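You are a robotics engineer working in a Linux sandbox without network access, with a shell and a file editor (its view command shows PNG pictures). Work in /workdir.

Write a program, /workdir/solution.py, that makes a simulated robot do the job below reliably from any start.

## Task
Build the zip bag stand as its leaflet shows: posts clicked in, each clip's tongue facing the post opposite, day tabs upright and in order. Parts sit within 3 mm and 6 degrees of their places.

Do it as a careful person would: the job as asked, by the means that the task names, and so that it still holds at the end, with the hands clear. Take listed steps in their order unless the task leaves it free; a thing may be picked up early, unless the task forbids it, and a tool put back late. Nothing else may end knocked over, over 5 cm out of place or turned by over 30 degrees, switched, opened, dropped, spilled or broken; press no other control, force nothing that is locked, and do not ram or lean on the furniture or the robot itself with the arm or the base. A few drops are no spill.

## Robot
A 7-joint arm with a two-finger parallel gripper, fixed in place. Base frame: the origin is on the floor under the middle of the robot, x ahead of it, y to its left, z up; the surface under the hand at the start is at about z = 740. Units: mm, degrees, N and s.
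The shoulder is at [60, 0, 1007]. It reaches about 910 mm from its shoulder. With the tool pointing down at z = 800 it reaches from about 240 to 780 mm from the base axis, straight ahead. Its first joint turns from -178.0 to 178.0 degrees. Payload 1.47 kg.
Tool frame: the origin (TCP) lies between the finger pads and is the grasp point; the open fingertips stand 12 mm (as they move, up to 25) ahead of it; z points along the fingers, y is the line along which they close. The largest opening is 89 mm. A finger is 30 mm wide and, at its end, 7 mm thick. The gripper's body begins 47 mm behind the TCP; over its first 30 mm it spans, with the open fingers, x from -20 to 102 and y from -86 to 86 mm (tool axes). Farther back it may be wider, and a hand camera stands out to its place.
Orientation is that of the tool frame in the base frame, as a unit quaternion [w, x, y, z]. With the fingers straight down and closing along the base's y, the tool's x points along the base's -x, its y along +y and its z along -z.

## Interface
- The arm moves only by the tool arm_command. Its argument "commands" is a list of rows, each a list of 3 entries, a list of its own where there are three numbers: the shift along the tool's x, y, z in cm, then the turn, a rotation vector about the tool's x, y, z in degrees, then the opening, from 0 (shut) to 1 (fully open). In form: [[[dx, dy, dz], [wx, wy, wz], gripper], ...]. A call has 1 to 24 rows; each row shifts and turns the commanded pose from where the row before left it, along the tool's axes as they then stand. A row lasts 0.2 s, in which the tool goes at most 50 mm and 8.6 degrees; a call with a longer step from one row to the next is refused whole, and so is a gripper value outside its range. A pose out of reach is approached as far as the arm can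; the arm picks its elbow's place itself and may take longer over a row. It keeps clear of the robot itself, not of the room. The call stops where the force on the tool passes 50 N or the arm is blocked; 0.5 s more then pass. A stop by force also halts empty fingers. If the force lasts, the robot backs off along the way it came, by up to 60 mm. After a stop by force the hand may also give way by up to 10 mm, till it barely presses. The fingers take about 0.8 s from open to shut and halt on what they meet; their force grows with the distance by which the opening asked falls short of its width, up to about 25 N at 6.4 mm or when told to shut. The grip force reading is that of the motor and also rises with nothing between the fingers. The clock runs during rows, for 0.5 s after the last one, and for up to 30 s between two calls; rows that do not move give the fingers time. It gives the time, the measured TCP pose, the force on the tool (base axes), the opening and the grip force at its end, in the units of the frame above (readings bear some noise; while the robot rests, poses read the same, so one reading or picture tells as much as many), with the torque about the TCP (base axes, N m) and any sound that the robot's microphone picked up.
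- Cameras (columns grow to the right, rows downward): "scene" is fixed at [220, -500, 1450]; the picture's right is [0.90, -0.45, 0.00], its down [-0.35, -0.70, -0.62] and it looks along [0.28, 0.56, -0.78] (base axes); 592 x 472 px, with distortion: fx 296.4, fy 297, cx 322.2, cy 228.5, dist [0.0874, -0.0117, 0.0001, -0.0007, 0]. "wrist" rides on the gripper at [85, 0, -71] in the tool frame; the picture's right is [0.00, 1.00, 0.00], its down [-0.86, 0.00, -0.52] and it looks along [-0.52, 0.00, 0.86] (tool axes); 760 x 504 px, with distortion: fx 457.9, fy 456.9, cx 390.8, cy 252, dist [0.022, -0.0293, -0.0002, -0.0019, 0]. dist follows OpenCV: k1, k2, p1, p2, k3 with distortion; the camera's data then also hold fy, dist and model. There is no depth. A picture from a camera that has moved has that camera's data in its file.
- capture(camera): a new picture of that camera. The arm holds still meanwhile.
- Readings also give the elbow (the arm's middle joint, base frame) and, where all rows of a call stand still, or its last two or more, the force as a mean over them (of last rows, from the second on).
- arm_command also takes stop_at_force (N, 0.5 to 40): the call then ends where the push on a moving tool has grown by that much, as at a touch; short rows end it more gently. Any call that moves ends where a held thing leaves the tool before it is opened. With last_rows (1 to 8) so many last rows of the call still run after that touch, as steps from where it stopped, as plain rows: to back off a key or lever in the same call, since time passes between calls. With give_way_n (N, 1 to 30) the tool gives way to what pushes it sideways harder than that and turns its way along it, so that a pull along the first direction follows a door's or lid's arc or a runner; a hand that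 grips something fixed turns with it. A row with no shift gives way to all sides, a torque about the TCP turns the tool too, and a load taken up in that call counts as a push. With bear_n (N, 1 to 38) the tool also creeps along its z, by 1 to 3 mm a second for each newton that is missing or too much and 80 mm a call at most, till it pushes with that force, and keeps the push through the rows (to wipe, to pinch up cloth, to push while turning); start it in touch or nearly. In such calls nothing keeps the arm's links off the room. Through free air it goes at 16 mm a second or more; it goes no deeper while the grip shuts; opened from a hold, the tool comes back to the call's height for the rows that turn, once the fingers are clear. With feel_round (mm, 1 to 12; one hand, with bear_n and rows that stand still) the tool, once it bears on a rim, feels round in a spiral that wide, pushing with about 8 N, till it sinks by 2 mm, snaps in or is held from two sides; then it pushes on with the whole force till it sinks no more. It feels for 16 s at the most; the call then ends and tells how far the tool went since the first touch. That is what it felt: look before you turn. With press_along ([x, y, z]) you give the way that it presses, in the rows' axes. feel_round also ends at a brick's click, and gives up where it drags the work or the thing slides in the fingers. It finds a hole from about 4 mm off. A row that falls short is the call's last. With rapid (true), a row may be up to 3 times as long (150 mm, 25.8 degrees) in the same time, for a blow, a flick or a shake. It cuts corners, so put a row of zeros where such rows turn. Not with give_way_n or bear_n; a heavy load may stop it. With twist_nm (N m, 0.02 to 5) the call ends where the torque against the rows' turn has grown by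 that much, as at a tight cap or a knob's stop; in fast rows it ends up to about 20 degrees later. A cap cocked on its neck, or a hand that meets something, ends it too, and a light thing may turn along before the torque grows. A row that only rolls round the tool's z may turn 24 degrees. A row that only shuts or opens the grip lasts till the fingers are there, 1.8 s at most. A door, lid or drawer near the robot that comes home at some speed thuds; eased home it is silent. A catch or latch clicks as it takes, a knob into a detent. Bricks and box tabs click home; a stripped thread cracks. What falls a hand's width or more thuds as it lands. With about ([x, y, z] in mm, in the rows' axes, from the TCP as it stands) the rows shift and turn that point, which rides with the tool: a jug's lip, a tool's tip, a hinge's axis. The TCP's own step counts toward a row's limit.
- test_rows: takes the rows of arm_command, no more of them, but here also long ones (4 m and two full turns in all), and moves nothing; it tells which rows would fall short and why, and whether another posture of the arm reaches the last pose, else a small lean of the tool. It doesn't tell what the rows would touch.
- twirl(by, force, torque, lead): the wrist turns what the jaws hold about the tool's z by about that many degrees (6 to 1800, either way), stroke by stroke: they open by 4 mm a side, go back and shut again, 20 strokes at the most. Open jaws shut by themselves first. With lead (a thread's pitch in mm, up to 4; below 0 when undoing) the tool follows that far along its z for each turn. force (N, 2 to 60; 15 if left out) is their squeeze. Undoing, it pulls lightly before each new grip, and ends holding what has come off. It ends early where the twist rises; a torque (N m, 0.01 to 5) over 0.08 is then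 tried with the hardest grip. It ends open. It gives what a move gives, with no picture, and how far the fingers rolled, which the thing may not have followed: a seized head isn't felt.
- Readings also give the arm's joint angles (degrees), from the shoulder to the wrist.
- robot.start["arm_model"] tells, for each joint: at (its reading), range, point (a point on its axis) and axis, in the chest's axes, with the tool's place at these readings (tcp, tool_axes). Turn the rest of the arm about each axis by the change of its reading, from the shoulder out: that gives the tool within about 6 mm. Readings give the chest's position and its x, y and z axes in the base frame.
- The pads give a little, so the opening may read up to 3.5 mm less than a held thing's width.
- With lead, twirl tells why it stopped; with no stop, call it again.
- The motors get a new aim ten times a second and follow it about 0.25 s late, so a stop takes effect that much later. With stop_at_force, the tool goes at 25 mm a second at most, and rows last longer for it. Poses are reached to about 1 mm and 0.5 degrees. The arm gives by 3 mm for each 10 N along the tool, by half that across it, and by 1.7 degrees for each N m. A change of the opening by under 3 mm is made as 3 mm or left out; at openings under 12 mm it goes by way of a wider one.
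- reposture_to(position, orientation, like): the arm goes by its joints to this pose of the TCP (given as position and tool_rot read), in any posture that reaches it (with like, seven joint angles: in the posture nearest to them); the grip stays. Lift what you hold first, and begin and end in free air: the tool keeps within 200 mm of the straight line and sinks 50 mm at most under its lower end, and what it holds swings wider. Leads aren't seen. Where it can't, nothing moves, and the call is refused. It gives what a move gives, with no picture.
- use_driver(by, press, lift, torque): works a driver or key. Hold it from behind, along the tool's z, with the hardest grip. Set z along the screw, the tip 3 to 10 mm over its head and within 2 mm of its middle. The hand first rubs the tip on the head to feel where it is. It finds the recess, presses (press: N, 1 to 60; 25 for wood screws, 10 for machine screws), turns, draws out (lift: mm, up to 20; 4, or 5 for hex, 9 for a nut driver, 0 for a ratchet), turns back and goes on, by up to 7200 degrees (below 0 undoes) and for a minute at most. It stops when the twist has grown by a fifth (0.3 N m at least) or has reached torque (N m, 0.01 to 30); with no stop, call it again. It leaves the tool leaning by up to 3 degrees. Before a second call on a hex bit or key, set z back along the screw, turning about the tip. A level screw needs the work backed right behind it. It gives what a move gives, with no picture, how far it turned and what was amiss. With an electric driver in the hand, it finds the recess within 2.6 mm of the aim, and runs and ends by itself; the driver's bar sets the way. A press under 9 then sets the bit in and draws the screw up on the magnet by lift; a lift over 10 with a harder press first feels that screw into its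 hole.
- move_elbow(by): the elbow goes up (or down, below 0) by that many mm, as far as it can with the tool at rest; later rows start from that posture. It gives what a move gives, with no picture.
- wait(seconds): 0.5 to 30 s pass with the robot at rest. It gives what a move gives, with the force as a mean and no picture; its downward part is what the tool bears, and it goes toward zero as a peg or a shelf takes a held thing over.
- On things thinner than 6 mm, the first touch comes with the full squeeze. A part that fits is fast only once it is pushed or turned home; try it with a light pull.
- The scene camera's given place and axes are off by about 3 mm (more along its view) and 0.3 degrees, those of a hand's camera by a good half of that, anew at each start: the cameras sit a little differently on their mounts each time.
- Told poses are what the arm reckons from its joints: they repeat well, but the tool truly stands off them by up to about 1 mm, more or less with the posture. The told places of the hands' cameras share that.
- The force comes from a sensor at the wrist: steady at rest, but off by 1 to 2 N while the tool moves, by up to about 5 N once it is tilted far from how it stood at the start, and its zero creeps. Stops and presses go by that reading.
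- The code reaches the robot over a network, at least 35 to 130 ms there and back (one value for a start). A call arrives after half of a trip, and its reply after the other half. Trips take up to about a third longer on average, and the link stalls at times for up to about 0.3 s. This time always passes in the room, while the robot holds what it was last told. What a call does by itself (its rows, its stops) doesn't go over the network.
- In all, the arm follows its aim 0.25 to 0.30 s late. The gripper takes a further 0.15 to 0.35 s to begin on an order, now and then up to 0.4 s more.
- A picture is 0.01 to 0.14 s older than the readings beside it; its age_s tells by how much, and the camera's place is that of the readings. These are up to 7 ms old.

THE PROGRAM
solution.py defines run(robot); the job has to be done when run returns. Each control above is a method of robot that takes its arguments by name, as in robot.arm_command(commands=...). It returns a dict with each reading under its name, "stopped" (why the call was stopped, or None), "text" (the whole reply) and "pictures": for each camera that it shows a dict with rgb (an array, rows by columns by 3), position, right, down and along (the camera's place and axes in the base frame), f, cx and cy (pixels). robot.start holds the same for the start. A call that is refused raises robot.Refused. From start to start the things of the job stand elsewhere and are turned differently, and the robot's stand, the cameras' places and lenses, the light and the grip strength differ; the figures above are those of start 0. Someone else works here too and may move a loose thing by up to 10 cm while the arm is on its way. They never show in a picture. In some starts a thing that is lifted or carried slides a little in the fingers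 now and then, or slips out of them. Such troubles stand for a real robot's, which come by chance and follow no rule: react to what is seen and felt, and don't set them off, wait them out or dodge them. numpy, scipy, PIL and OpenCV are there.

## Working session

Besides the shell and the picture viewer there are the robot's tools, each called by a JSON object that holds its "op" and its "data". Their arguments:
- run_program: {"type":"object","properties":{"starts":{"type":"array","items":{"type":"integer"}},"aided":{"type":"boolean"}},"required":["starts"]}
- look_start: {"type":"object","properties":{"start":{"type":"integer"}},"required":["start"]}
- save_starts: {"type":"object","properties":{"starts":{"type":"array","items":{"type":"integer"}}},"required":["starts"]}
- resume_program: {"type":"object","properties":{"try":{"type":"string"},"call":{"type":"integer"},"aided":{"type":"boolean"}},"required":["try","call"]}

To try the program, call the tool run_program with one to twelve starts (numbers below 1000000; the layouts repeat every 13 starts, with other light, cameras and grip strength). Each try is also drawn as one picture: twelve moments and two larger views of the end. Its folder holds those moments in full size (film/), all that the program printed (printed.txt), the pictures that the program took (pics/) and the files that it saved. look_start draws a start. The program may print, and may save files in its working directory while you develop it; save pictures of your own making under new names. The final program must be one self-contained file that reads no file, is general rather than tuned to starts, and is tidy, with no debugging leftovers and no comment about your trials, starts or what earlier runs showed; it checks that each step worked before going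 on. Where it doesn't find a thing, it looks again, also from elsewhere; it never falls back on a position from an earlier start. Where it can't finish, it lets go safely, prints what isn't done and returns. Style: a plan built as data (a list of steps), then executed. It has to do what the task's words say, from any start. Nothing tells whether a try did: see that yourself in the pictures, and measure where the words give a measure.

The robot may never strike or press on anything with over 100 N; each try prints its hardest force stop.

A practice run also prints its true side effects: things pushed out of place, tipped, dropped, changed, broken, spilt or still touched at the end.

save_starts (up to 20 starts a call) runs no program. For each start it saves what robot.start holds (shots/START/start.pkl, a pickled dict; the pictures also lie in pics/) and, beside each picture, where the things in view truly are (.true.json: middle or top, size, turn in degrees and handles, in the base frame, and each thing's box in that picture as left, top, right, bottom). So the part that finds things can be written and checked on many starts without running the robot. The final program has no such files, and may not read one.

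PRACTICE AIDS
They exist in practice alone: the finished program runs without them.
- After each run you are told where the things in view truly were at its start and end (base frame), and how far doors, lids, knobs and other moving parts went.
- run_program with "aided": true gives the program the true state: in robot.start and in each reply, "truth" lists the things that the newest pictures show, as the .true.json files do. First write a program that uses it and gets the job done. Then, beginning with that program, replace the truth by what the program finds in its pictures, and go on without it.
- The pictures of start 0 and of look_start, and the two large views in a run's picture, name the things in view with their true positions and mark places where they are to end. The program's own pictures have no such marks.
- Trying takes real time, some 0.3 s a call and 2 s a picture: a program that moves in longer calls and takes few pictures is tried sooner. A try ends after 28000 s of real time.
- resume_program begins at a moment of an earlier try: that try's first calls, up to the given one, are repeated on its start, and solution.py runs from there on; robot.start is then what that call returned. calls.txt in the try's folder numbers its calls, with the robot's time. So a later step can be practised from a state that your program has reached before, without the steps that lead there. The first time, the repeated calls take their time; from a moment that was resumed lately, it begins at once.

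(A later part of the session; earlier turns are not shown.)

```bash
cd /workdir; cat src/30_vision*
```

```text
# ---------------------------------------------------------------- vision

HUES = {"green": (132, 38), "yellow": (52, 17), "red": (3, 18), "blue": (212, 22), "wood": (36, 17)}
RESTING = np.array([20, 20, 1, 0.4, 0.4, 10])
UPRIGHT = np.array([20, 20, 1, 0.2, 0.2, 10])
LEVEL = np.array([20, 20, 0.005, 0.002, 0.002, 10])
ERROR_SPREAD = np.array([0.035] * 7 + [1.5] * 3 + [0.2] * 3)
Match = namedtuple("Match", "pose support")


def tinted(rgb, tint):
    """Which colours are of the given tint; white and grey stand for all that have no strong hue."""
    hsv = cv2.cvtColor(np.float32(rgb).reshape(-1, 1, 3), cv2.COLOR_RGB2HSV).reshape(rgb.shape)
    if tint not in HUES:
        return hsv[..., 1] < 0.4
    hue, play = HUES[tint]
    return (np.abs((hsv[..., 0] - hue + 180) % 360 - 180) < play) & (hsv[..., 1] > 0.27)


def lookup(image, pixels, fill=0):
    """An image's values at a table of pixel positions."""
    return cv2.remap(image, np.float32(pixels), None, cv2.INTER_LINEAR, borderValue=(fill,) * 4)


class View:
    """A picture of the hand camera, freed of distortion."""

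    def __init__(self, picture, blockers, sway, errors):
        """blockers are the blocks that ride with the tool; sway is how the tool moves with each joint."""
        axes = Rotation.from_matrix(np.array([picture["right"], picture["down"], picture["along"]]).T).as_matrix()
        self.told, self.blockers, self.sway = frame(picture["position"], axes) @ inverse(CAMERA), blockers, sway
        self.correct(errors)
        self.lens = np.array([[picture["f"], 0, picture["cx"]], [0, picture.get("fy", picture["f"]), picture["cy"]], [0, 0, 1]])
        self.size = picture["rgb"].shape[1::-1]
        maps = cv2.initUndistortRectifyMap(self.lens, np.float64(picture.get("dist", [0] * 5)), None, self.lens, self.size, cv2.CV_32FC1)
        self.rgb = cv2.GaussianBlur(cv2.remap(picture["rgb"], *maps, cv2.INTER_CUBIC, borderMode=cv2.BORDER_REPLICATE), (0, 0), 0.7)
        self.grain = np.median(np.linalg.norm(np.diff(np.float32(self.rgb[::4]), axis=1), axis=2))
        self.clear = np.zeros(self.size[::-1], np.uint8)
        self.clear[5:-5, 5:-5] = 1
        for outline in self.project(placed(self.tool, blockers)):
            hull = cv2.convexHull(np.int32(np.clip(outline, -8000, 8000)))
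            cv2.polylines(cv2.fillConvexPoly(self.clear, hull, 0), [hull], True, 0, 30)
        self.edge_field = None

    def correct(self, errors):
        """Sets the tool's and the camera's poses from the errors of the seven joints and of the camera's mount."""
        self.tool = self.told @ twist(self.sway @ errors[:7])
        self.pose = self.tool @ CAMERA @ twist(errors[7:])

    @property
    def eye(self):
        return self.pose[:3, 3]

    @property
    def matrix(self):
        return self.lens @ inverse(self.pose)[:3]

    def project(self, points):
        pixels = (points - self.eye) @ self.pose[:3, :3] @ self.lens.T
        return pixels[..., :2] / np.maximum(pixels[..., 2:], 1)

    def rays(self, pixels):
        return np.c_[pixels, np.ones(len(pixels))] @ inverse(self.lens).T @ self.pose[:3, :3].T

    def frames(self, points, border=6):
        pixels = self.project(points)
        return ((pixels > border) & (pixels < np.subtract(self.size, border))).all(-1)

    def shows(self, points, solids):
        """Which points lie in the picture and behind neither the blocks nor the fingers."""
        shown = self.frames(points)
        if shown.any():
            solids = np.vstack([solids, placed(self.tool, self.blockers)])
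            pixels, outlines = self.project(points[shown]), self.project(solids)
            across = ((outlines.max(1) > pixels.min(0)) & (outlines.min(1) < pixels.max(0))).all(1)
            shown[shown] = ~hidden(self.eye, points[shown], solids[across])
        return shown

    def edges(self):
        """The edge pixels, and for each the doubled heading of a level edge there, weighted by its strength."""
        slopes = np.stack([cv2.Sobel(self.rgb, cv2.CV_16S, *order) for order in ((1, 0), (0, 1))])
        floor = 8 * (1 + self.grain)
        rows, columns = np.nonzero(cv2.Canny(*slopes, floor, 1.6 * floor, L2gradient=True) & self.clear)
        slopes = np.float32(slopes[:, rows, columns])
        slopes = slopes[:, np.arange(len(rows)), np.linalg.norm(slopes, axis=0).argmax(1)].T
        pixels = np.c_[columns, rows]
        normals = np.c_[slopes, -dot(slopes, pixels)] @ self.lens @ self.pose[:3, :3].T
        doubled = 2 * np.arctan2(normals[:, 1], normals[:, 0])
        strength = np.minimum(1, np.linalg.norm(slopes, axis=1) / (2 * floor))
        return pixels, np.c_[np.cos(doubled), np.sin(doubled)] * strength[:, None]

    @property
    def field(self):
        """The edges' headings as a smooth image of bytes, with 128 for zero."""
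        if self.edge_field is None:
            pixels, headings = self.edges()
            field = np.zeros(self.size[::-1] + (2,), np.float32)
            field[pixels[:, 1], pixels[:, 0]] = headings
            field = 3.3 * cv2.GaussianBlur(field, (0, 0), 1.2)
            self.edge_field = np.uint8(128.5 + 127 * field / np.maximum(1, np.linalg.norm(field, axis=2, keepdims=True)))
        return self.edge_field

    def nearest_edges(self, pixels, tangents, reach):
        """For each pixel, the offset across its tangent to the best edge within reach, and that edge's weight."""
        steps = np.arange(-2 * round(reach) - 3, 2 * round(reach) + 4) / 2
        lines = pixels[:, None] + steps[:, None] * (tangents[:, None, ::-1] * [-1, 1])
        before, middle, after = (np.float32(lookup(self.rgb, lines + shift * tangents[:, None])) for shift in (-1.5, 0, 1.5))
        profile = (before + middle + after) / 3
        across = np.linalg.norm(profile[:, 2:] - profile[:, :-2], axis=2)
        left, here, right = across[:, :-2], across[:, 1:-1], across[:, 2:]
        floor = 1.5 + self.grain
        peaks = (here >= left) & (here > right) & (here > floor) & (np.linalg.norm(after - before, axis=2)[:, 2:-2] < 1.3 * here)
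        merit = peaks * np.sqrt(np.minimum(here, 40)) * np.exp(-(steps[2:-2] / reach) ** 2)
        best = np.arange(len(pixels)), merit.argmax(1)
        nudge = (left - right)[best] / np.minimum((left - 2 * here + right)[best], -1e-6)
        return steps[2:-2][best[1]] + np.clip(nudge, -1, 1) / 4, peaks[best] * np.minimum(1, here[best] / (4 * floor))

    def compare(self, points, tangents, reach):
        """The offsets from edge points to the picture's edges, their weights and their slopes in space.

        They count in pixels, or in half millimetres where those are larger.
        """
        matrix, pixels = self.matrix, self.project(points)
        depths = points @ matrix[2, :3] + matrix[2, 3]
        slopes = (matrix[:2, :3] - pixels[:, :, None] * matrix[2, :3]) / depths[:, None, None]
        along = unit(dot(slopes, tangents[:, None]))
        offsets, weights = self.nearest_edges(pixels, along, max(2, reach * self.lens[0, 0] / np.median(depths)))
        slopes = along[:, :1] * slopes[:, 1] - along[:, 1:] * slopes[:, 0]
        grain = np.maximum(1, 0.5 * np.linalg.norm(slopes, axis=1))
        return offsets / grain, weights, slopes / grain[:, None]


def levers(slopes, points, pivot):
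    """How the offsets change as the points are shifted along a pivot's axes and turned about them."""
    return np.hstack([slopes @ pivot[:3, :3], np.radians(np.cross(points - pivot[:3, 3], slopes)) @ pivot[:3, :3]])


def robust_step(slopes, offsets, weights, softness, so_far, spread):
    """The least-squares step that discounts stray offsets and keeps the whole change within its spread."""
    step = np.zeros(len(spread))
    for _ in range(5):
        weighted = slopes.T * (weights / (1 + ((offsets - slopes @ step.astype(slopes.dtype)) / softness) ** 2))
        step = np.linalg.solve(weighted @ slopes + np.diag(2.0 / spread ** 2), weighted @ offsets - 2 * so_far / spread ** 2)
    return step


def sightings(shape, pose, views, others):
    """The views that show a shape, each with the indices of the edge samples shown and which of them must stand out."""
    seen, points, solids = [], placed(pose, shape.edges), np.vstack([placed(pose, shape.solids), others])
    for view in views:
        shown = np.nonzero(view.shows(points, solids))[0]
        facing = dot(shape.sides[shown], (placed(inverse(pose), view.eye[None]) - shape.edges[shown])[:, None]) > 0
        outline = shape.marked[shown] | (facing[:, 0] != facing[:, 1])
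        if outline.sum() >= 6:
            seen.append((view, shown, outline))
    return seen


def fit(shape, pose, views, others=NO_SOLIDS, spread=RESTING, axes=np.eye(3), reaches=(4, 2.5, 1.5, 1)):
    """Moves a pose till the shape's edges lie on the pictures' edges.

    spread is how far it is expected to shift along the axes and turn about them. The match's support
    is the share of the shape's outline that the pictures confirm, with its short edges counting for more.
    """
    change = np.zeros(6)
    for stage, reach in enumerate(reaches):
        if stage % 2 == 0:
            seen = sightings(shape, pose, views, others)
        if not seen:
            return Match(pose, 0.0)
        rows = []
        for view, shown, outline in seen:
            points = placed(pose, shape.edges[shown])
            offsets, weights, slopes = view.compare(points, turned(pose, shape.tangents[shown]), reach)
            rows.append((levers(slopes, points, frame(pose[:3, 3], axes)), offsets, weights, outline, shown))
        slopes, offsets, weights, outline, shown = (np.concatenate(column) for column in zip(*rows))
        step = robust_step(slopes, offsets, weights * np.where(outline, 1, 0.5), 0.45 * reach, change, spread)
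        pose, change = moved(pose, step, axes), change + step
    hits = (np.abs(offsets - slopes @ step) < 1.2) & (weights > 0)
    direction = np.abs(shape.tangents[shown]).argmax(1)
    counts, confirmed = np.bincount(direction, outline), np.bincount(direction, outline & hits)
    return Match(pose, np.average(confirmed / (counts + 1), weights=np.sqrt(counts)))


def calibrate(things, views, errors, reaches):
    """Adjusts the things' poses and the errors of the joints and the camera's mount till all views agree."""
    spread = np.concatenate([ERROR_SPREAD] + [LEVEL if thing.shape is BASE else RESTING for thing in things])
    change = np.r_[errors, np.zeros(6 * len(things))]
    for stage, reach in enumerate(reaches):
        if stage % 2 == 0:
            seen = [sightings(thing.shape, thing.pose, views, NO_SOLIDS) for thing in things]
        rows = []
        for index, thing in enumerate(things):
            for view, shown, outline in seen[index]:
                some = shown[outline][::3]
                points = placed(thing.pose, thing.shape.edges[some])
                offsets, weights, slopes = view.compare(points, turned(thing.pose, thing.shape.tangents[some]), reach)
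                block = np.zeros((len(points), len(spread)), np.float32)
                block[:, :13] = -np.hstack([levers(slopes, points, view.tool) @ view.sway, levers(slopes, points, view.pose)])
                block[:, 13 + 6 * index:19 + 6 * index] = levers(slopes, points, frame(thing.place))
                rows.append((block, np.float32(offsets), np.float32(weights)))
        step = robust_step(*(np.concatenate(column) for column in zip(*rows)), 0.45 * reach, change, spread)
        change = change + step
        for thing, motion in zip(things, step[13:].reshape(-1, 6)):
            thing.pose = moved(thing.pose, motion)
        for view in views:
            view.correct(change[:13])
    return change[:13]


def colouring(shape, pose, views, others=NO_SOLIDS):
    """The share of the shape's plain faces that show its tint, and how bright its dark faces are beside them."""
    points, normals = placed(pose, shape.patches), turned(pose, shape.patch_normals)
    plain, dimness = [np.zeros(1)], []
    for view in views:
        shown = dot(normals, unit(view.eye - points)) > 0.3
        shown[shown] = view.shows(points[shown], np.vstack([placed(pose, shape.solids), others]))
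        if shown.any():
            rgb, dark = lookup(view.rgb, view.project(points[shown])[None])[0], shape.patch_dark[shown]
            plain.append(tinted(rgb, shape.tint)[~dark])
            if dark.sum() > 2 and (~dark).sum() > 2:
                dimness.append(rgb[dark].max(1).mean() / (1 + np.median(rgb[~dark].max(1))))
    return np.concatenate(plain).mean(), np.median(dimness) if dimness else np.nan


class Sheet:
    """The views laid flat on a level plane and averaged, so that only edges at that height stay sharp."""

    def __init__(self, views, height, area, step=1.5):
        low, high = area
        self.low, self.step = low, step
        size = np.int32((high - low) / step) + 1
        total = np.zeros((size[1], size[0], 6), np.float32)
        for view in views:
            reach = 0.85 * (view.eye[2] - height)
            first = np.clip(np.int32((view.eye[:2] - reach - low) / step), 0, size)
            last = np.clip(np.int32((view.eye[:2] + reach - low) / step), 0, size)
            if (last > first).all():
                corner = low + first * step
                warp = view.matrix @ [[step, 0, corner[0]], [0, step, corner[1]], [0, 0, height], [0, 0, 1]]
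                field, rgb, clear = (cv2.warpPerspective(image, warp, tuple(map(int, last - first)), flags=cv2.INTER_LINEAR | cv2.WARP_INVERSE_MAP)
                                     for image in (view.field, view.rgb, view.clear))
                x, y = (np.float32(corner[k] + step * np.arange(last[k] - first[k]) - view.eye[k]) / reach for k in (0, 1))
                weight = clear * np.maximum(0, 1 - x ** 2 - y[:, None] ** 2, dtype=np.float32)
                total[first[1]:last[1], first[0]:last[0]] += np.dstack([np.float32(field) / 127 - 128 / 127, rgb, clear]) * weight[..., None]
        self.weight = total[..., 5]
        self.field, self.rgb = total[..., :2] / (total[..., 5:] + 0.8), total[..., 2:5] / (total[..., 5:] + 1e-6)

    def at(self, image, points):
        cells = np.clip(np.int32((points[..., :2] - self.low) / self.step + 0.5), 0, np.subtract(image.shape[1::-1], 1))
        return image[cells[..., 1], cells[..., 0]]


def proposals(shape, rest, views, area, count, taken=NO_SOLIDS):
    """Likely poses of a shape that lies as in the rest pose, in an area and outside the taken blocks; the best first."""
    points, tangents = placed(rest, shape.edges), turned(rest, shape.tangents)
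    upper = (turned(rest, shape.sides)[..., 2].max(1) > 0.9) & (points[:, 2] > points[:, 2].max() - 6.5)
    points, tangents = points[upper], tangents[upper]
    headings = np.arctan2(tangents[:, 1], tangents[:, 0]) + np.pi / 2
    sheet = Sheet(views, np.median(points[:, 2]), area)
    field = cv2.GaussianBlur(sheet.field, (0, 0), 0.8)
    strength = np.linalg.norm(field, axis=2)
    patches = placed(rest, shape.patches)[(turned(rest, shape.patch_normals)[:, 2] > 0.9) & ~shape.patch_dark]
    patches = patches[np.linspace(0, len(patches) - 1, 9).astype(int)]
    coloured = cv2.dilate(np.uint8(tinted(sheet.rgb, shape.tint)), np.ones((9, 9)))
    rows, columns = np.nonzero((strength > 0.2) & (cv2.dilate(coloured, np.ones((7, 7))) > 0))
    spots = np.c_[sheet.low + np.c_[columns, rows] * sheet.step, np.zeros(len(rows))]
    across = np.arctan2(field[rows, columns, 1], field[rows, columns, 0]) / 2

    def best(poses, samples, kept):
        some = np.linspace(0, len(points) - 1, samples).astype(int)
        doubled = 2 * (headings[some] + np.arctan2(poses[:, 1, 0], poses[:, 0, 0])[:, None])
        scores = dot(sheet.at(field, placed(poses, points[some])), np.stack([np.cos(doubled), np.sin(doubled)], -1)).mean(1)
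        order = np.argsort(-scores)[:kept]
        return poses[order[scores[order] > 0.1]]

    likely = []
    for anchor, flip in itertools.product(np.linspace(0, len(points) - 1, 4).astype(int), (0, 180)):
        poses = frame(spots, rotation(Z, np.degrees(across - headings[anchor]) + flip)) @ frame(-points[anchor] * [1, 1, 0])
        likely.append(best(poses[sheet.at(coloured, placed(poses, patches)).mean(1) > 0.5], 12, 600))
    poses = best(np.vstack(likely), 100, 4000)
    poses, chosen = poses @ rest, []
    poses = poses[outside(poses[:, :3, 3], taken) > 5]
    while len(poses) and len(chosen) < count:
        chosen.append(poses[0])
        poses = poses[apart(poses, poses[0])[0] > np.clip(shape.radius / 4, 12, 20)]
    return chosen


def edge_cloud(views):
    """The points in space at which several views agree on an edge."""
    found = []
    for index, view in enumerate(views):
        others = sorted((other for other in views if np.linalg.norm(other.eye - view.eye) > 40),
                        key=lambda other: np.linalg.norm(other.eye - view.eye))[:11]
        pixels, headings = view.edges()
        some = np.random.default_rng(index).permutation(len(pixels))[:4500]
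        rays, headings = view.rays(pixels[some]), np.float32(unit(headings[some]))
        steep = rays[:, 2] < -0.5
        rays, headings = rays[steep] / -rays[steep, 2:], headings[steep]
        if len(others) < 3 or not len(rays):
            continue
        nearness = np.linspace(1, 2.1, 130, dtype=np.float32) / np.float32(view.eye[2] - TABLE + 6)
        agreement, witnesses = np.zeros((2, len(rays), len(nearness)), np.float32)
        for other in others:
            start, way = np.float32(other.matrix @ np.r_[view.eye, 1]), np.float32(rays @ other.matrix[:, :3].T)
            u, v, w = (way[:, k, None] + start[k] * nearness for k in range(3))
            spots = np.dstack([u / w, v / w])
            bearing = 2 * np.arctan2(*(other.eye - view.eye)[1::-1])
            crosswise = np.float32(np.sqrt(0.51 + 0.49 * headings @ [[np.cos(bearing)], [np.sin(bearing)]]))
            field, weight = np.float32(lookup(other.field, spots, 128)) - 128, lookup(other.clear, spots) * crosswise
            agreement += weight * np.clip((field[..., 0] * headings[:, :1] + field[..., 1] * headings[:, 1:]) / 100, 0, 1)
            witnesses += weight
        score = agreement / (witnesses + 1)
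        best = score.argmax(1)
        rival = np.where(np.abs(np.arange(len(nearness)) - best[:, None]) > 5, score, 0).max(1)
        sure = (score.max(1) > 0.6) & (score.max(1) - rival > 0.14)
        found.append(np.c_[view.eye + rays[sure] / nearness[best[sure], None], np.full(sure.sum(), index)])
    points = np.vstack(found + [np.zeros((0, 4))])
    distances, neighbours = cKDTree(points[:, :3]).query(points[:, :3], 8, distance_upper_bound=4)
    seconded = (np.isfinite(distances) & (np.r_[points[:, 3], 0][neighbours] != points[:, 3:])).sum(1) >= 2
    return points[seconded, :3]
```

```bash
cd /workdir; cat src/40_world*
```

```text
# ---------------------------------------------------------------- what is known of the table

KIT = {BASE: 1, RACK: 1, RAIL: 2, POST: 6, CLIP: 6, MON: 1, TUE: 1, WED: 1, HOLDER: 1}
USUAL_RESTS = {POST: [(0, 0), (1, 0), (1, 8), (2, 0)], MON: [(0, 6)], TUE: [(0, 6)], WED: [(0, 6)]}
WORKSPACE = np.array([[200.0, -800.0], [1100.0, 700.0]])
ROBOT_COLUMN = np.array([(60 + 95 * np.cos(a), 95 * np.sin(a), z) for a, z in grid(np.arange(0, 6.2, 0.2), range(740, 1080, 20))])


class Thing:
    """One of the kit's things. Once it is built in, seat is its pose in the base's frame."""

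    def __init__(self, shape, pose):
        self.shape, self.pose, self.seat = shape, pose, None
        self.failed_grasps = []

    @property
    def place(self):
        return self.pose[:3, 3]

    @property
    def solids(self):
        return placed(self.pose, self.shape.solids)


class Assembly:
    """The base with the parts that are built in, as one shape to fit."""

    def __init__(self, parts):
        members = [(BASE, SAME)] + [(part.shape, part.seat) for part in parts]
        for name, carry in (("solids", placed), ("edges", placed), ("tangents", turned), ("sides", turned)):
            setattr(self, name, np.vstack([carry(seat, getattr(shape, name)) for shape, seat in members]))
        self.marked = np.concatenate([shape.marked for shape, _ in members])


class Obstacles:
    """Points to keep clear of, above a floor."""

    def __init__(self, points, floor):
        self.tree, self.floor = cKDTree(points, balanced_tree=False, compact_nodes=False), floor

    def gap(self, centres, radii, enough):
        """The least gap between each set of spheres and the points, up to the gap that is enough."""
        gaps = np.full(centres.shape[:-1], float(enough))
        for radius in np.unique(radii):
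            some = radii == radius
            gaps[..., some] = self.tree.query(centres[..., some, :], distance_upper_bound=radius + enough)[0] - radius
        return gaps.min(-1, initial=enough)

    def room(self, centres, radii, enough):
        """The same, with the floor counted in."""
        return np.minimum(self.gap(centres, radii, enough), (centres[..., 2] - radii).min(-1) - self.floor)


def within(points, area):
    return ((points[..., :2] >= area[0]) & (points[..., :2] <= area[1])).all(-1)


def views_of(pose, views, count=8):
    framing = [view for view in views if view.frames(pose[:3, 3], 15)]
    return sorted(framing, key=lambda view: np.linalg.norm(view.eye - pose[:3, 3]))[:count]


def overlap(shape, pose, thing):
    """The share of a shape's surface that would lie within another thing."""
    return (outside(placed(inverse(thing.pose) @ pose, shape.skin[::5]), thing.shape.solids) < 0.7).mean()


class World:
    """The kit's things, the edges of all other things, and the walls."""

    def __init__(self):
        self.things, self.clutter, self.walls = [], np.zeros((0, 3)), np.zeros((0, 3))
        self.floor = TABLE + 160

    def all(self, shape):
        return [thing for thing in self.things if thing.shape is shape]

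    @property
    def base(self):
        return self.all(BASE)[0]

    @property
    def built(self):
        return [thing for thing in self.things if thing.seat is not None]

    def loose(self, shape):
        return [thing for thing in self.all(shape) if thing.seat is None]

    def move_base(self, pose):
        self.base.pose = pose
        for part in self.built:
            part.pose = pose @ part.seat

    def solids(self, near, without=()):
        """The blocks of the things that might hide a pose from the camera."""
        return np.vstack([NO_SOLIDS] + [thing.solids for thing in self.things if thing not in without
                                        and np.linalg.norm(thing.place - near[:3, 3]) < thing.shape.radius + 170])

    def obstacles(self, without=()):
        skins = [placed(thing.pose, thing.shape.skin) for thing in self.things if thing not in without]
        tops = np.unique(np.round(self.clutter / [4, 4, 12]), axis=0) * [4, 4, 12]
        beneath = np.unique(np.vstack([tops - depth * Z for depth in range(12, 300, 12)]), axis=0)
        return Obstacles(np.vstack([ROBOT_COLUMN, self.walls, self.clutter, beneath[beneath[:, 2] > TABLE], *skins]), self.floor)

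    def map_walls(self, views):
        """Fences the table off where the green wall or the unseen begins, and wider at the height of sills."""
        sheet = Sheet(views, TABLE, WORKSPACE, step=5)
        greenness = (sheet.rgb[..., 1] - sheet.rgb[..., ::2].max(2)) / (sheet.rgb.mean(2) + 5)
        green = ndimage.binary_opening(greenness > np.median(greenness[sheet.weight > 0]) + 0.13, np.ones((3, 3)))
        patches, count = ndimage.label(green)
        wall = green & (np.bincount(patches.ravel(), minlength=count + 1)[patches] > 300)
        regions, _ = ndimage.label((sheet.weight > 0) & ~wall)
        table = ndimage.binary_fill_holes(regions == np.bincount(regions[regions > 0]).argmax())
        inset = ndimage.distance_transform_edt(table | (np.arange(table.shape[1]) < 24) & table[:, 24:25]) * sheet.step
        fence = []
        for distance, heights in ((0, range(740, 980, 20)), (40, range(980, 1400, 20))):
            rows, columns = np.nonzero((inset > distance) & (inset <= distance + sheet.step))
            fence += [np.c_[sheet.low + np.c_[columns, rows][::2] * sheet.step, np.full(len(rows), height)[::2]] for height in heights]
        self.walls = np.vstack(fence)

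    def recognise(self, shape, pose, views, without=(), spread=RESTING, loyalty=0.0):
        """Fits a shape near a pose, each way round that it might lie; the other ways must be better by the loyalty.

        The match's support is zero where the colours deny it.
        """
        views, others = views_of(pose, views), self.solids(pose, without)
        height = np.ptp(placed(pose, shape.corners)[:, 2])
        best = Match(pose, 0.0)
        for index, double in enumerate(shape.doubles):
            if abs(np.ptp(placed(pose @ double, shape.corners)[:, 2]) - height) < 4:
                match = fit(shape, pose @ double, views, others, spread)
                if match.support < 0.3 and index == 0:
                    break
                tipped = shape is CLIP and abs((pose @ double)[2, 2] - pose[2, 2]) > 0.5
                merit = match.support - loyalty * bool(index) - 0.1 * tipped
                if merit > max(0.4, best.support):
                    share, dimness = colouring(shape, match.pose, views, others)
                    merit -= 2 * np.nan_to_num(np.clip(dimness - 0.8, 0, 0.2))
                    if share > (0.3 if shape.tint in HUES else 0.6) and merit > best.support:
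                        best = Match(match.pose, merit)
        return best

    def admit(self, shape, poses, views):
        """Takes in the best of the poses that the views confirm, till the kit's number is reached."""
        matches = [self.recognise(shape, pose, views) for pose in poses]
        for match in sorted(matches, key=lambda match: -match.support):
            if match.support > (0.52 if shape.widths else 0.42) and len(self.all(shape)) < KIT[shape]:
                if all(overlap(shape, match.pose, thing) < 0.3 for thing in self.all(shape)):
                    self.things.append(Thing(shape, match.pose))

    def find_base(self, views, area):
        """Finds the base anew, with all that is built on it."""
        poses = [thing.pose for thing in self.all(BASE)] + proposals(BASE, raised(SAME, TABLE), views, area, 4)
        assembly = Assembly(self.built)
        matches = [fit(assembly, pose @ turn, views_of(pose, views, 12), spread=LEVEL, reaches=(7, 4, 2.5, 2))
                   for pose in poses for turn in BASE.doubles]
        best = max(matches, key=lambda match: match.support, default=Match(SAME, 0))
        if best.support > 0.4:
            self.things += [] if self.all(BASE) else [Thing(BASE, best.pose)]
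            self.move_base(best.pose)
        return best.support > 0.4

    def find_parts(self, views, area, carried=None):
        """Replaces the loose things known in an area by those that the views show."""
        earlier = [thing for thing in self.things if thing.seat is None and thing.shape is not BASE
                   and thing is not carried and within(thing.place, area)]
        self.things = [thing for thing in self.things if thing not in earlier]
        wider = np.clip(area + [[-100], [100]], *WORKSPACE)
        for shape, count in KIT.items():
            self.admit(shape, [thing.pose for thing in earlier if thing.shape is shape], views)
            for rest, height in USUAL_RESTS.get(shape, [(0, 0)]):
                if len(self.all(shape)) < count:
                    taken = np.vstack([NO_SOLIDS] + [thing.solids for thing in self.all(shape) if thing is not carried])
                    self.admit(shape, proposals(shape, raised(shape.rests[rest], TABLE + height), views, wider, 2 * count + 4, taken), views)

    def find_clutter(self, views, area, carried=None):
        """Replaces the clutter known in an area by what the views show."""
        cloud = edge_cloud(views)
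        cloud = cloud[within(cloud, area) & (cloud[:, 2] > TABLE + 8)]
        cloud = self.foreign(np.vstack([self.clutter[~within(self.clutter, area)], cloud]), carried)
        self.clutter = cloud[cKDTree(cloud).query_ball_point(cloud, 12, return_length=True) >= 14]
        self.floor = TABLE

    def foreign(self, points, carried=None):
        """The points that belong to none of the kit's things."""
        for thing in self.things:
            if thing is not carried and len(points):
                skin = placed(thing.pose, thing.shape.skin)
                distances, nearest = cKDTree(skin[:, :2]).query(points[:, :2], distance_upper_bound=7)
                points = points[(distances > 6) | ((points[:, 2] > skin[:, 2].max() + 9) & (thing.shape is not BASE))]
        return points
```

```bash
cd /workdir; cat src/50_arm* src/60_grasp*
```

```text
# ---------------------------------------------------------------- the arm

class Setback(Exception):
    """Something did not go as planned. The step may be tried again, after a new look around the place if one is given."""

    def __init__(self, reason, place=None):
        super().__init__(reason)
        self.place = place


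class NoWay(Setback):
    """The arm cannot get to a pose."""


def told_pose(reading):
    return frame(reading["position"], Rotation.from_quat(np.roll(reading["tool_rot"], -1)).as_matrix())


def angle_about(axis, start, end):
    return np.degrees(np.arctan2(np.cross(start, end) @ axis, dot(start, end) - (start @ axis) * (end @ axis)))


def two_turns(outer, inner, start, end, side):
    """The angles about two square axes that carry one vector into another; side picks one of two ways."""
    a, b = (end @ outer)[..., None], (start @ inner)[..., None]
    between = a * outer + b * inner + side[:, None] * np.sqrt(dot(end, end)[..., None] - a ** 2 - b ** 2 + 0j) * np.cross(outer, inner)
    between = np.where(between.imag == 0, between.real, np.nan)
    return angle_about(outer, between, end), angle_about(inner, start, between)


class Kinematics:
    """The arm's joints, from the model that the robot tells."""

    LINK_SHARES, LINK_RADII = np.linspace(0, 1, 6)[:, None], np.array([58.0, 58, 58, 64, 64, 64])

    def __init__(self, start):
        model = start["arm_model"]
        chest = frame(start["chest position"], np.array(start["chest axes"]).T)
        self.zero, self.tool = np.array(model["at"]), told_pose(start)
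        self.points, self.axes = placed(chest, np.array(model["point"])), unit(turned(chest, np.array(model["axis"])))
        self.shoulder, self.elbow, self.wrist = self.points[[1, 3, 5]]
        self.low, self.high = np.array(model["range"], float).T + [[4], [-4]]
        self.low[3], self.low[5], self.high[5] = 32, -45, 135
        self.refused = []
        self.span = np.linalg.norm(placed(self.joint(3, self.low[3] - self.zero[3]), self.wrist[None]) - self.shoulder)

    def joint(self, index, change):
        axes = rotation(self.axes[index], change)
        return frame(self.points[index] - axes @ self.points[index], axes)

    def chain(self, postures):
        return list(itertools.accumulate((self.joint(k, postures[..., k] - self.zero[k]) for k in range(7)), np.matmul))

    def sway(self, posture):
        """How the tool shifts and turns, in its own axes, for a degree more in each joint."""
        chain = np.array(self.chain(posture))
        chain = inverse(chain[6] @ self.tool) @ chain
        points, axes = placed(chain, self.points[:, None])[:, 0], turned(chain, self.axes[:, None])[:, 0]
        return np.hstack([np.radians(np.cross(points, axes)), axes]).T

    def forward(self, postures):
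        """The tool's poses, and the centres of spheres along the forearm from wrist to elbow."""
        chain = self.chain(postures)
        wrist, elbow = placed(chain[5], self.wrist[None]), placed(chain[3], self.elbow[None])
        return chain[6] @ self.tool, wrist + self.LINK_SHARES * (elbow - wrist)

    def in_reach(self, poses):
        wrist = placed(inverse(self.tool), self.wrist[None])[0]
        shoulder = turned(np.swapaxes(poses, -1, -2), (self.shoulder - poses[..., :3, 3])[..., None, :])[..., 0, :]
        return np.hypot(np.hypot(shoulder[..., 0], shoulder[..., 1]) - np.hypot(*wrist[:2]), shoulder[..., 2] - wrist[2]) < self.span

    @np.errstate(invalid="ignore")
    def postures(self, pose):
        """The postures that reach a pose, in closed form for each whole degree of the last joint."""
        axes, last = self.axes, np.arange(self.low[6], self.high[6]) - self.zero[6]
        chain = pose @ inverse(self.tool) @ self.joint(6, -last)
        reach = placed(chain, self.wrist[None])[:, 0] - self.shoulder
        picks = grid(np.nonzero(np.linalg.norm(reach, axis=1) < self.span)[0], (-1, 1), (-1, 1)).reshape(-1, 3)
        chain, reach, last = (values[picks[:, 0].astype(int)] for values in (chain[:, :3, :3], reach, last))
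        fore, upper = self.wrist - self.elbow, self.shoulder - self.elbow
        bend = angle_about(axes[3], fore, upper)
        cosine = (fore @ fore + upper @ upper - dot(reach, reach)) / (2 * np.linalg.norm(fore) * np.linalg.norm(upper))
        elbow = bend - np.sign(bend) * np.degrees(np.arccos(cosine))
        bent = rotation(axes[3], elbow)
        wrist = two_turns(axes[4], axes[5], (reach[:, None] @ chain)[:, 0], fore - upper @ bent, picks[:, 1])
        rest = chain @ np.swapaxes(bent @ rotation(axes[4], wrist[0]) @ rotation(axes[5], wrist[1]), 1, 2)
        shoulder = two_turns(axes[0], axes[1], axes[2], rest @ axes[2], picks[:, 2])
        roll = np.swapaxes(rotation(axes[0], shoulder[0]) @ rotation(axes[1], shoulder[1]), 1, 2) @ rest
        changes = np.stack([*shoulder, angle_about(axes[2], axes[3], roll @ axes[3]), elbow, *wrist, last], 1)
        postures = (changes + self.zero + 180) % 360 - 180
        return postures[((postures >= self.low) & (postures <= self.high)).all(1)]

    def strain(self, postures):
        """How awkward postures are: near the joints' limits, with the elbow low or far back, rolled, or refused before."""
        margins = np.minimum(postures - self.low, self.high - postures)
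        ahead, _, height = self.forward(postures)[1][:, -1].T
        return ((np.maximum(0, 1 - margins / 18) ** 2 @ [3, 3, 3, 1, 3, 2, 3]) + np.abs(postures[:, [2, 4]]).sum(1) / 250
                + np.maximum(0, 1250 - height) / 150 + 50 * (height < 1000) + np.maximum(0, 10 - ahead) / 25
                + sum(3 * (np.abs(postures - refused).max(1) < 25) for refused in self.refused))

    def column(self, pose, lift, obstacles, near):
        """The best posture at a height over a pose from which the tool can go straight down to it, and its cost."""
        upper, lower = self.postures(raised(pose, lift)), self.postures(pose)
        if len(upper) and len(lower):
            steps, nearest = cKDTree(lower).query(upper)
            costs = (self.strain(upper) + self.strain(lower)[nearest]) / 2 + (steps / 50) ** 2 + np.abs(upper - near).max(1) / 300
            for index in np.argsort(costs)[:60:4]:
                links = self.forward(np.array([upper[index], lower[nearest[index]]]))[1]
                if costs[index] < 12 and obstacles.room(links, self.LINK_RADII, 12).min() >= 12:
                    return upper[index], costs[index]
        return None, np.inf


class Arm:
    """Moves the robot, and keeps track of the pose that it was last told to hold."""

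    HOME = np.array([430.0, 0.0])

    def __init__(self, robot):
        self.robot, self.reading, self.kinematics = robot, robot.start, Kinematics(robot.start)
        self.errors = np.zeros(13)
        self.told_aim, self.opening = told_pose(self.reading), min(self.width, WIDEST)

    def error(self, posture):
        """How the tool truly stands, seen from its told pose."""
        return twist(self.kinematics.sway(posture) @ self.errors[:7])

    @property
    def pose(self):
        return told_pose(self.reading) @ self.error(self.joints)

    @property
    def aim(self):
        return self.told_aim @ self.error(self.joints)

    @property
    def joints(self):
        return np.array(self.reading["joint angles"], float)

    @property
    def width(self):
        return self.reading["width"]

    def view(self, held=NO_SOLIDS):
        """Takes a picture. Later moves count from the camera's told place, which takes the arm's sag out of them."""
        picture = self.robot.capture(camera="wrist")["pictures"]["wrist"]
        view = View(picture, np.vstack([fingers(self.width), held]), self.kinematics.sway(self.joints), self.errors)
        self.told_aim = view.told
        return view

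    def grip(self, width):
        self.opening = float(np.clip(width, 0, WIDEST))
        self.reading = self.robot.arm_command(commands=[[[0, 0, 0], [0, 0, 0], self.opening / WIDEST]])

    def glide(self, target, stride=40, **guard):
        """Goes straight to a pose by strides. Returns the sounds heard; a stop leaves the aim where the tool got to."""
        start, target = self.told_aim, target @ inverse(self.error(self.joints))
        way = target[:3, 3] - start[:3, 3]
        turn = Rotation.from_matrix(start[:3, :3].T @ target[:3, :3]).as_rotvec(degrees=True)
        count = int(max(np.linalg.norm(way) / stride, np.linalg.norm(turn) / 7)) + 1
        rows = [[(way @ start[:3, :3] @ rotation(turn, np.linalg.norm(turn) * k / count) / count / 10).tolist(),
                 (turn / count).tolist(), self.opening / WIDEST] for k in range(count)]
        rows += [] if guard else [[[0, 0, 0], [0, 0, 0], self.opening / WIDEST]]
        self.told_aim, heard = target, ""
        for first in range(0, len(rows), 24):
            self.reading = self.robot.arm_command(commands=rows[first:first + 24], **guard)
            heard += str(self.reading.get("heard", ""))
            if self.reading["stopped"]:
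                here = told_pose(self.reading)
                share = (here[:3, 3] - start[:3, 3]) @ way / max(way @ way, 1e-9)
                self.told_aim = frame(start[:3, 3] + share * way, target[:3, :3]) if guard else here
                break
        return heard

    def reach(self, target, stride=40):
        """Glides to a pose in free air and tells whether the tool got there."""
        for _ in range(2):
            self.glide(target, stride)
            distance, angle = apart(self.pose, target)
            if self.reading["stopped"] or (distance < 2.5 and angle < 1.5):
                return not self.reading["stopped"]
            self.told_aim = told_pose(self.reading)
        return False

    def feel(self, target, force=4, stride=3):
        """Glides slowly towards a pose till something pushes back, and tells how far short of it the tool is."""
        self.glide(target, stride, stop_at_force=force)
        return apart(self.pose, target)[0]

    def feel_round(self, radius, force):
        """Bears down on a rim and feels round in a spiral till the tool sinks."""
        self.reading = self.robot.arm_command(commands=[[[0, 0, 0], [0, 0, 0], self.opening / WIDEST]], bear_n=force,
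                                              feel_round=radius, press_along=(-self.told_aim[2, :3]).tolist())
        self.told_aim = frame(self.reading["position"], self.told_aim[:3, :3])

    def relax(self, lift=0.3):
        """Takes the strain off the tool where it stands."""
        self.glide(raised(self.pose, lift))

    def clear_way(self, start, end, body, obstacles):
        """Whether the straight way between two postures keeps its distance; near its ends it may be as close as they are."""
        def spheres(count):
            poses, links = self.kinematics.forward(np.linspace(start, end, count))
            return np.concatenate([placed(poses, body[0]), links], 1)

        travel = np.linalg.norm(np.diff(spheres(9), axis=0), axis=2).max(1).sum()
        count = int(travel / 14) + 3
        room = obstacles.room(spheres(count), np.r_[body[1], Kinematics.LINK_RADII], 30)
        gone = np.linspace(0, travel, count)
        return (room >= np.minimum(28, np.minimum(room[0] + 0.15 * gone, room[-1] + 0.15 * gone[::-1]) - 2)).all()

    def waypoints(self, posture, body, obstacles):
        """Postures with room to spare above a posture and towards the middle of the workspace."""
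        pose = self.kinematics.forward(posture)[0]
        inward = np.r_[unit(self.HOME - pose[:2, 3]), 0]
        for up, back in ((60, 0), (130, 0), (50, 50), (120, 110), (220, 60), (200, 220)):
            options = self.kinematics.postures(frame(up * Z + back * inward) @ pose)
            if len(options):
                option = options[np.linalg.norm(options - posture, axis=1).argmin()]
                there, links = self.kinematics.forward(option)
                if obstacles.room(np.vstack([placed(there, body[0]), links]), np.r_[body[1], Kinematics.LINK_RADII], 30) > 22:
                    yield option

    def route(self, goal, body, obstacles, refused):
        """The shortest chain of postures from here to the goal whose legs are all clear."""
        start = self.joints
        if not refused and self.clear_way(start, goal, body, obstacles):
            return [goal]
        nodes = np.array([start, goal] + [node for near in (start, goal, (start + goal) / 2) for node in self.waypoints(near, body, obstacles)])
        lengths = np.linalg.norm((nodes[:, None] - nodes) * [1.5, 2, 1, 1.5, 0.7, 1, 0.4], axis=2) + 15
        for a, b in refused:
            lengths[np.ix_(np.abs(nodes - a).max(1) < 8, np.abs(nodes - b).max(1) < 8)] = 0
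        checked = set()
        while True:
            previous = csgraph.dijkstra(lengths, indices=0, return_predecessors=True)[1]
            if previous[1] < 0:
                raise NoWay("there is no clear way")
            path = [1]
            while path[0] != 0:
                path.insert(0, previous[path[0]])
            for leg in zip(path, path[1:]):
                if leg not in checked and not self.clear_way(*nodes[list(leg)], body, obstacles):
                    lengths[leg] = 0
                    break
                checked.add(leg)
            else:
                return list(nodes[path[1:]])

    def pieces(self, start, end):
        """Cuts a leg into pieces on which the tool neither swings wide nor sinks."""
        places = self.kinematics.forward(np.linspace(start, end, 13))[0][:, :3, 3]
        swing = np.linalg.norm(places - np.linspace(places[0], places[-1], 13), axis=1).max()
        if swing < 110 and places[:, 2].min() > places[[0, -1], 2].min() - 25:
            return [end]
        return self.pieces(start, (start + end) / 2) + self.pieces((start + end) / 2, end)

    def travel(self, pose, lift, body, obstacles):
        """Goes by the joints and around the obstacles to a height over a pose, from where it can go straight down."""
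        refused = []
        for _ in range(10):
            posture, _ = self.kinematics.column(pose, lift, obstacles, self.joints)
            if posture is None:
                raise NoWay("the place is out of reach")
            try:
                for node in self.route(posture, body, obstacles, refused):
                    leg = (self.joints, node)
                    for piece in self.pieces(*leg):
                        self.jump(raised(pose, lift) if np.array_equal(piece, posture) else self.kinematics.forward(piece)[0], piece)
                return
            except self.robot.Refused:
                refused.append(leg)
                self.kinematics.refused.append(piece)
        raise NoWay("the arm finds no way there")

    def jump(self, target, posture):
        target = target @ inverse(self.error(posture))
        quaternion = np.roll(Rotation.from_matrix(target[:3, :3]).as_quat(), 1)
        self.reading = self.robot.reposture_to(position=target[:3, 3].tolist(), orientation=quaternion.tolist(), like=posture.tolist())
        self.told_aim = told_pose(self.reading) if self.reading["stopped"] else target
        if self.reading["stopped"]:
            raise Setback(self.reading["stopped"], self.pose[:3, 3])


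# ---------------------------------------------------------------- grasps

HOVER, CLEARING = 70, 100
TILTS = np.arange(-75, 76, 15)
DEPTHS = (5, 7.5, 10, 14, 21, 34, 48)
MISFITS = sorted(itertools.product((0, -15, 15, -30, 30, -42, 42), (0, -7, 7, -14, 14)), key=lambda misfit: abs(misfit[0]) + 2 * abs(misfit[1]))
Grasp = namedtuple("Grasp", "thing pick hold goal width opening cost")


def holds(shape, pose, axis):
    """The tool's poses, in a part's frame, at which the pads hold the part across one of its axes.

    The part lies at the given pose. The middles of the pads' contacts and the holds' costs come with them.
    """
    width, closing = shape.widths[axis], np.eye(3)[axis]
    upward = np.abs(pose[2, :3]).argmax()
    down = -np.eye(3)[upward] * np.sign(pose[2, upward])
    level = frame(axes=np.array([np.cross(closing, down), closing, down]).T)
    solids, skin = placed(inverse(level), shape.solids), placed(inverse(level), shape.skin)
    face = grid(spaced(skin[:, 0].min(), skin[:, 0].max(), 1.5), [0], spaced(skin[:, 2].min(), skin[:, 2].max(), 1.5))
    face = face[(outside(face + (width / 2 - 0.3) * Y, solids) < 0) & (outside(face + (width / 2 + 0.3) * Y, solids) > 0)]
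    tilt, offset, depth = grid(TILTS, np.linspace(face[:, 0].min() - 8, face[:, 0].max() + 8, 17), DEPTHS).T

    def tool():
        height = face[:, 2].min() + depth - 15 * np.abs(np.sin(np.radians(tilt)))
        return frame(np.c_[offset, 0 * offset, height]) @ spin(Y, tilt) @ frame(-fingertip(width) * Z)

    lowest = placed(pose @ level @ tool(), fingers(width)[:2].reshape(-1, 3))[..., 2].min(1)
    depth = depth - np.maximum(0, max(TABLE, placed(pose, shape.corners)[:, 2].min()) + 1.5 - lowest) / abs(pose[2, upward])
    tilt, offset, depth = np.unique(np.round(np.c_[tilt, offset, depth], 2), axis=0).T
    tools = tool()

    def between_pads(points, margin):
        x, _, z = np.moveaxis(np.float32(placed(inverse(tools), points)), -1, 0)
        return (np.abs(x) < 15 + margin) & (z < fingertip(width) + margin) & (z > fingertip(width) - 36 - 4 * margin)

    touched = between_pads(face, 0)
    area = 1.5 ** 2 * touched.sum(1)
    contacts = touched @ face / np.maximum(1, touched.sum(1, keepdims=True))
    usable = (area > 70) & ~between_pads(skin[np.abs(skin[:, 1]) > width / 2 + 0.5], 3).any(1)
    lever = np.linalg.norm(contacts, axis=1) / (shape.radius + 15)
    costs = (130 / (area + 1)) ** 2 + 2 * lever ** 2 + (0.0 if axis == next(iter(shape.widths)) else 1.5)
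    tools, contacts, costs = level @ tools[usable], placed(level, contacts[usable]), costs[usable]
    tools, contacts, costs = np.vstack([tools, tools @ HALF_TURN]), np.vstack([contacts, contacts]), np.r_[costs, costs]
    costs += (62 / np.linalg.norm(((tools @ CAMERA)[:, :3, 3] - contacts)[:, :2], axis=1)) ** 4
    centres, radii = balls(hand(width)[8:])
    free = Obstacles(shape.skin, -np.inf).gap(placed(tools, centres), radii, 4) >= 4
    return tools[free], contacts[free], costs[free]


def lean(tools):
    """What it costs that the fingers do not point straight down."""
    return (np.degrees(np.arccos(np.clip(-tools[..., 2, 2], -1, 1))) / 55) ** 4


def crowding(tools, width, *obstacles):
    """What it costs that the hand has little room; infinite where it has none."""
    centres, radii = balls(hand(width))
    spheres = placed(tools, centres)
    room = np.min([some.gap(spheres[:, radii < 7], radii[radii < 7], 6) for some in obstacles], axis=0)
    room = np.minimum(room, obstacles[0].room(spheres[:, radii >= 7], radii[radii >= 7], 12) / 2)
    return np.where(room > 0.3, ((6 - room) / 3) ** 2, np.inf)


def way_up_is_free(tool, width, lift, obstacles):
    centres, radii = balls(hand(width))
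    return obstacles.gap(placed(raised(tool, np.arange(6.0, lift + 6, 6)), centres), radii, 1).min() > 0.2


def placings(tools, width, goals, obstacles, kinematics):
    """For the holds that can set a part at one of the goal poses: the hold's index, the goal and the cost."""
    hold, goal = np.int32(grid(range(len(tools)), range(len(goals))).reshape(-1, 2)).T
    puts = goals[goal] @ tools[hold]
    costs = np.where((puts[:, 2, 2] < -0.2) & kinematics.in_reach(raised(puts, CLEARING)), lean(puts), np.inf)
    costs[placed(puts, fingers(width)[:2].reshape(-1, 3))[..., 2].min(1, initial=np.inf) < TABLE + 1] = np.inf
    for opening in (width + 10, width):
        some = np.isfinite(costs)
        costs[some] += crowding(puts[some], opening, obstacles) / 2
    some = np.isfinite(costs)
    return hold[some], goals[goal[some]], costs[some]


def plan_grasp(thing, goals, world, arm, limit=40):
    """The cheapest grasp, under the limit, that takes a part from where it lies to one of the goal poses."""
    shape, pose, kinematics, best = thing.shape, thing.pose, arm.kinematics, None
    others, own = world.obstacles([thing]), Obstacles(placed(pose, shape.skin), TABLE)
    core = balls(shape.solids)
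    for axis, width in shape.widths.items():
        if abs(pose[2, axis]) > 0.5:
            continue
        tools, contacts, hold_costs = holds(shape, pose, axis)
        hold, goal, put_costs = placings(tools, width, goals, others, kinematics)
        tools, pivots, costs = tools[hold], frame(placed(pose, contacts[hold])), hold_costs[hold] + put_costs
        if shape in TABS and pose[2, 2] > 0.9:
            costs += 3 * (goal[:, :3, 1] @ pose[:3, 1] < 0)
        for (skew, roll), gap in itertools.product(MISFITS, (7, 3)):
            opening = width / np.cos(np.radians(skew)) + 36 * np.tan(np.radians(abs(skew))) + 14 * np.tan(np.radians(abs(roll))) + 2 * gap
            settled = pivots @ spin(Z, skew) @ spin(np.cross(pose[:3, axis], Z), roll) @ inverse(pivots) @ pose
            picks = settled @ tools
            tips = np.vstack([fingers(width)[:2], fingers(min(opening, WIDEST))[:2]]).reshape(-1, 3)
            rise = np.maximum(0, TABLE + 1.3 - placed(picks, tips)[..., 2].min(1, initial=np.inf))
            picks = raised(picks, rise)
            totals = costs + lean(picks) + rise / 3 + (abs(skew) / 15 + abs(roll) / 5 + 1.5 * bool(skew) + bool(roll))
            for tried in thing.failed_grasps:
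                distance, angle = apart(picks, tried)
                totals += 4 * ((distance < 15) & (angle < 20))
            some = np.nonzero((totals < limit) & (rise < 6) & (opening < WIDEST) & kinematics.in_reach(raised(picks, HOVER)))[0]
            if skew or roll:
                some = some[others.gap(placed(settled[some], core[0]), core[1], 1) > 0]
            totals[some] += crowding(picks[some], opening, others, own)
            some = some[totals[some] < limit]
            totals[some] += crowding(picks[some], width, others) / 4
            for index in some[np.argsort(totals[some])][:12]:
                put, total = goal[index] @ tools[index], totals[index]
                if total < limit and way_up_is_free(picks[index], opening, HOVER, others) and way_up_is_free(put, width + 10, CLEARING, others):
                    posture, strain = kinematics.column(picks[index], HOVER, others, arm.joints)
                    if total + strain < limit + 1:
                        total += strain + kinematics.column(put, CLEARING, others, posture)[1] - 2
                        if total < limit:
                            best = Grasp(thing, picks[index], inverse(settled[index]) @ picks[index], goal[index], width, opening, total)
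                            limit = total - 0.2
    return best
```

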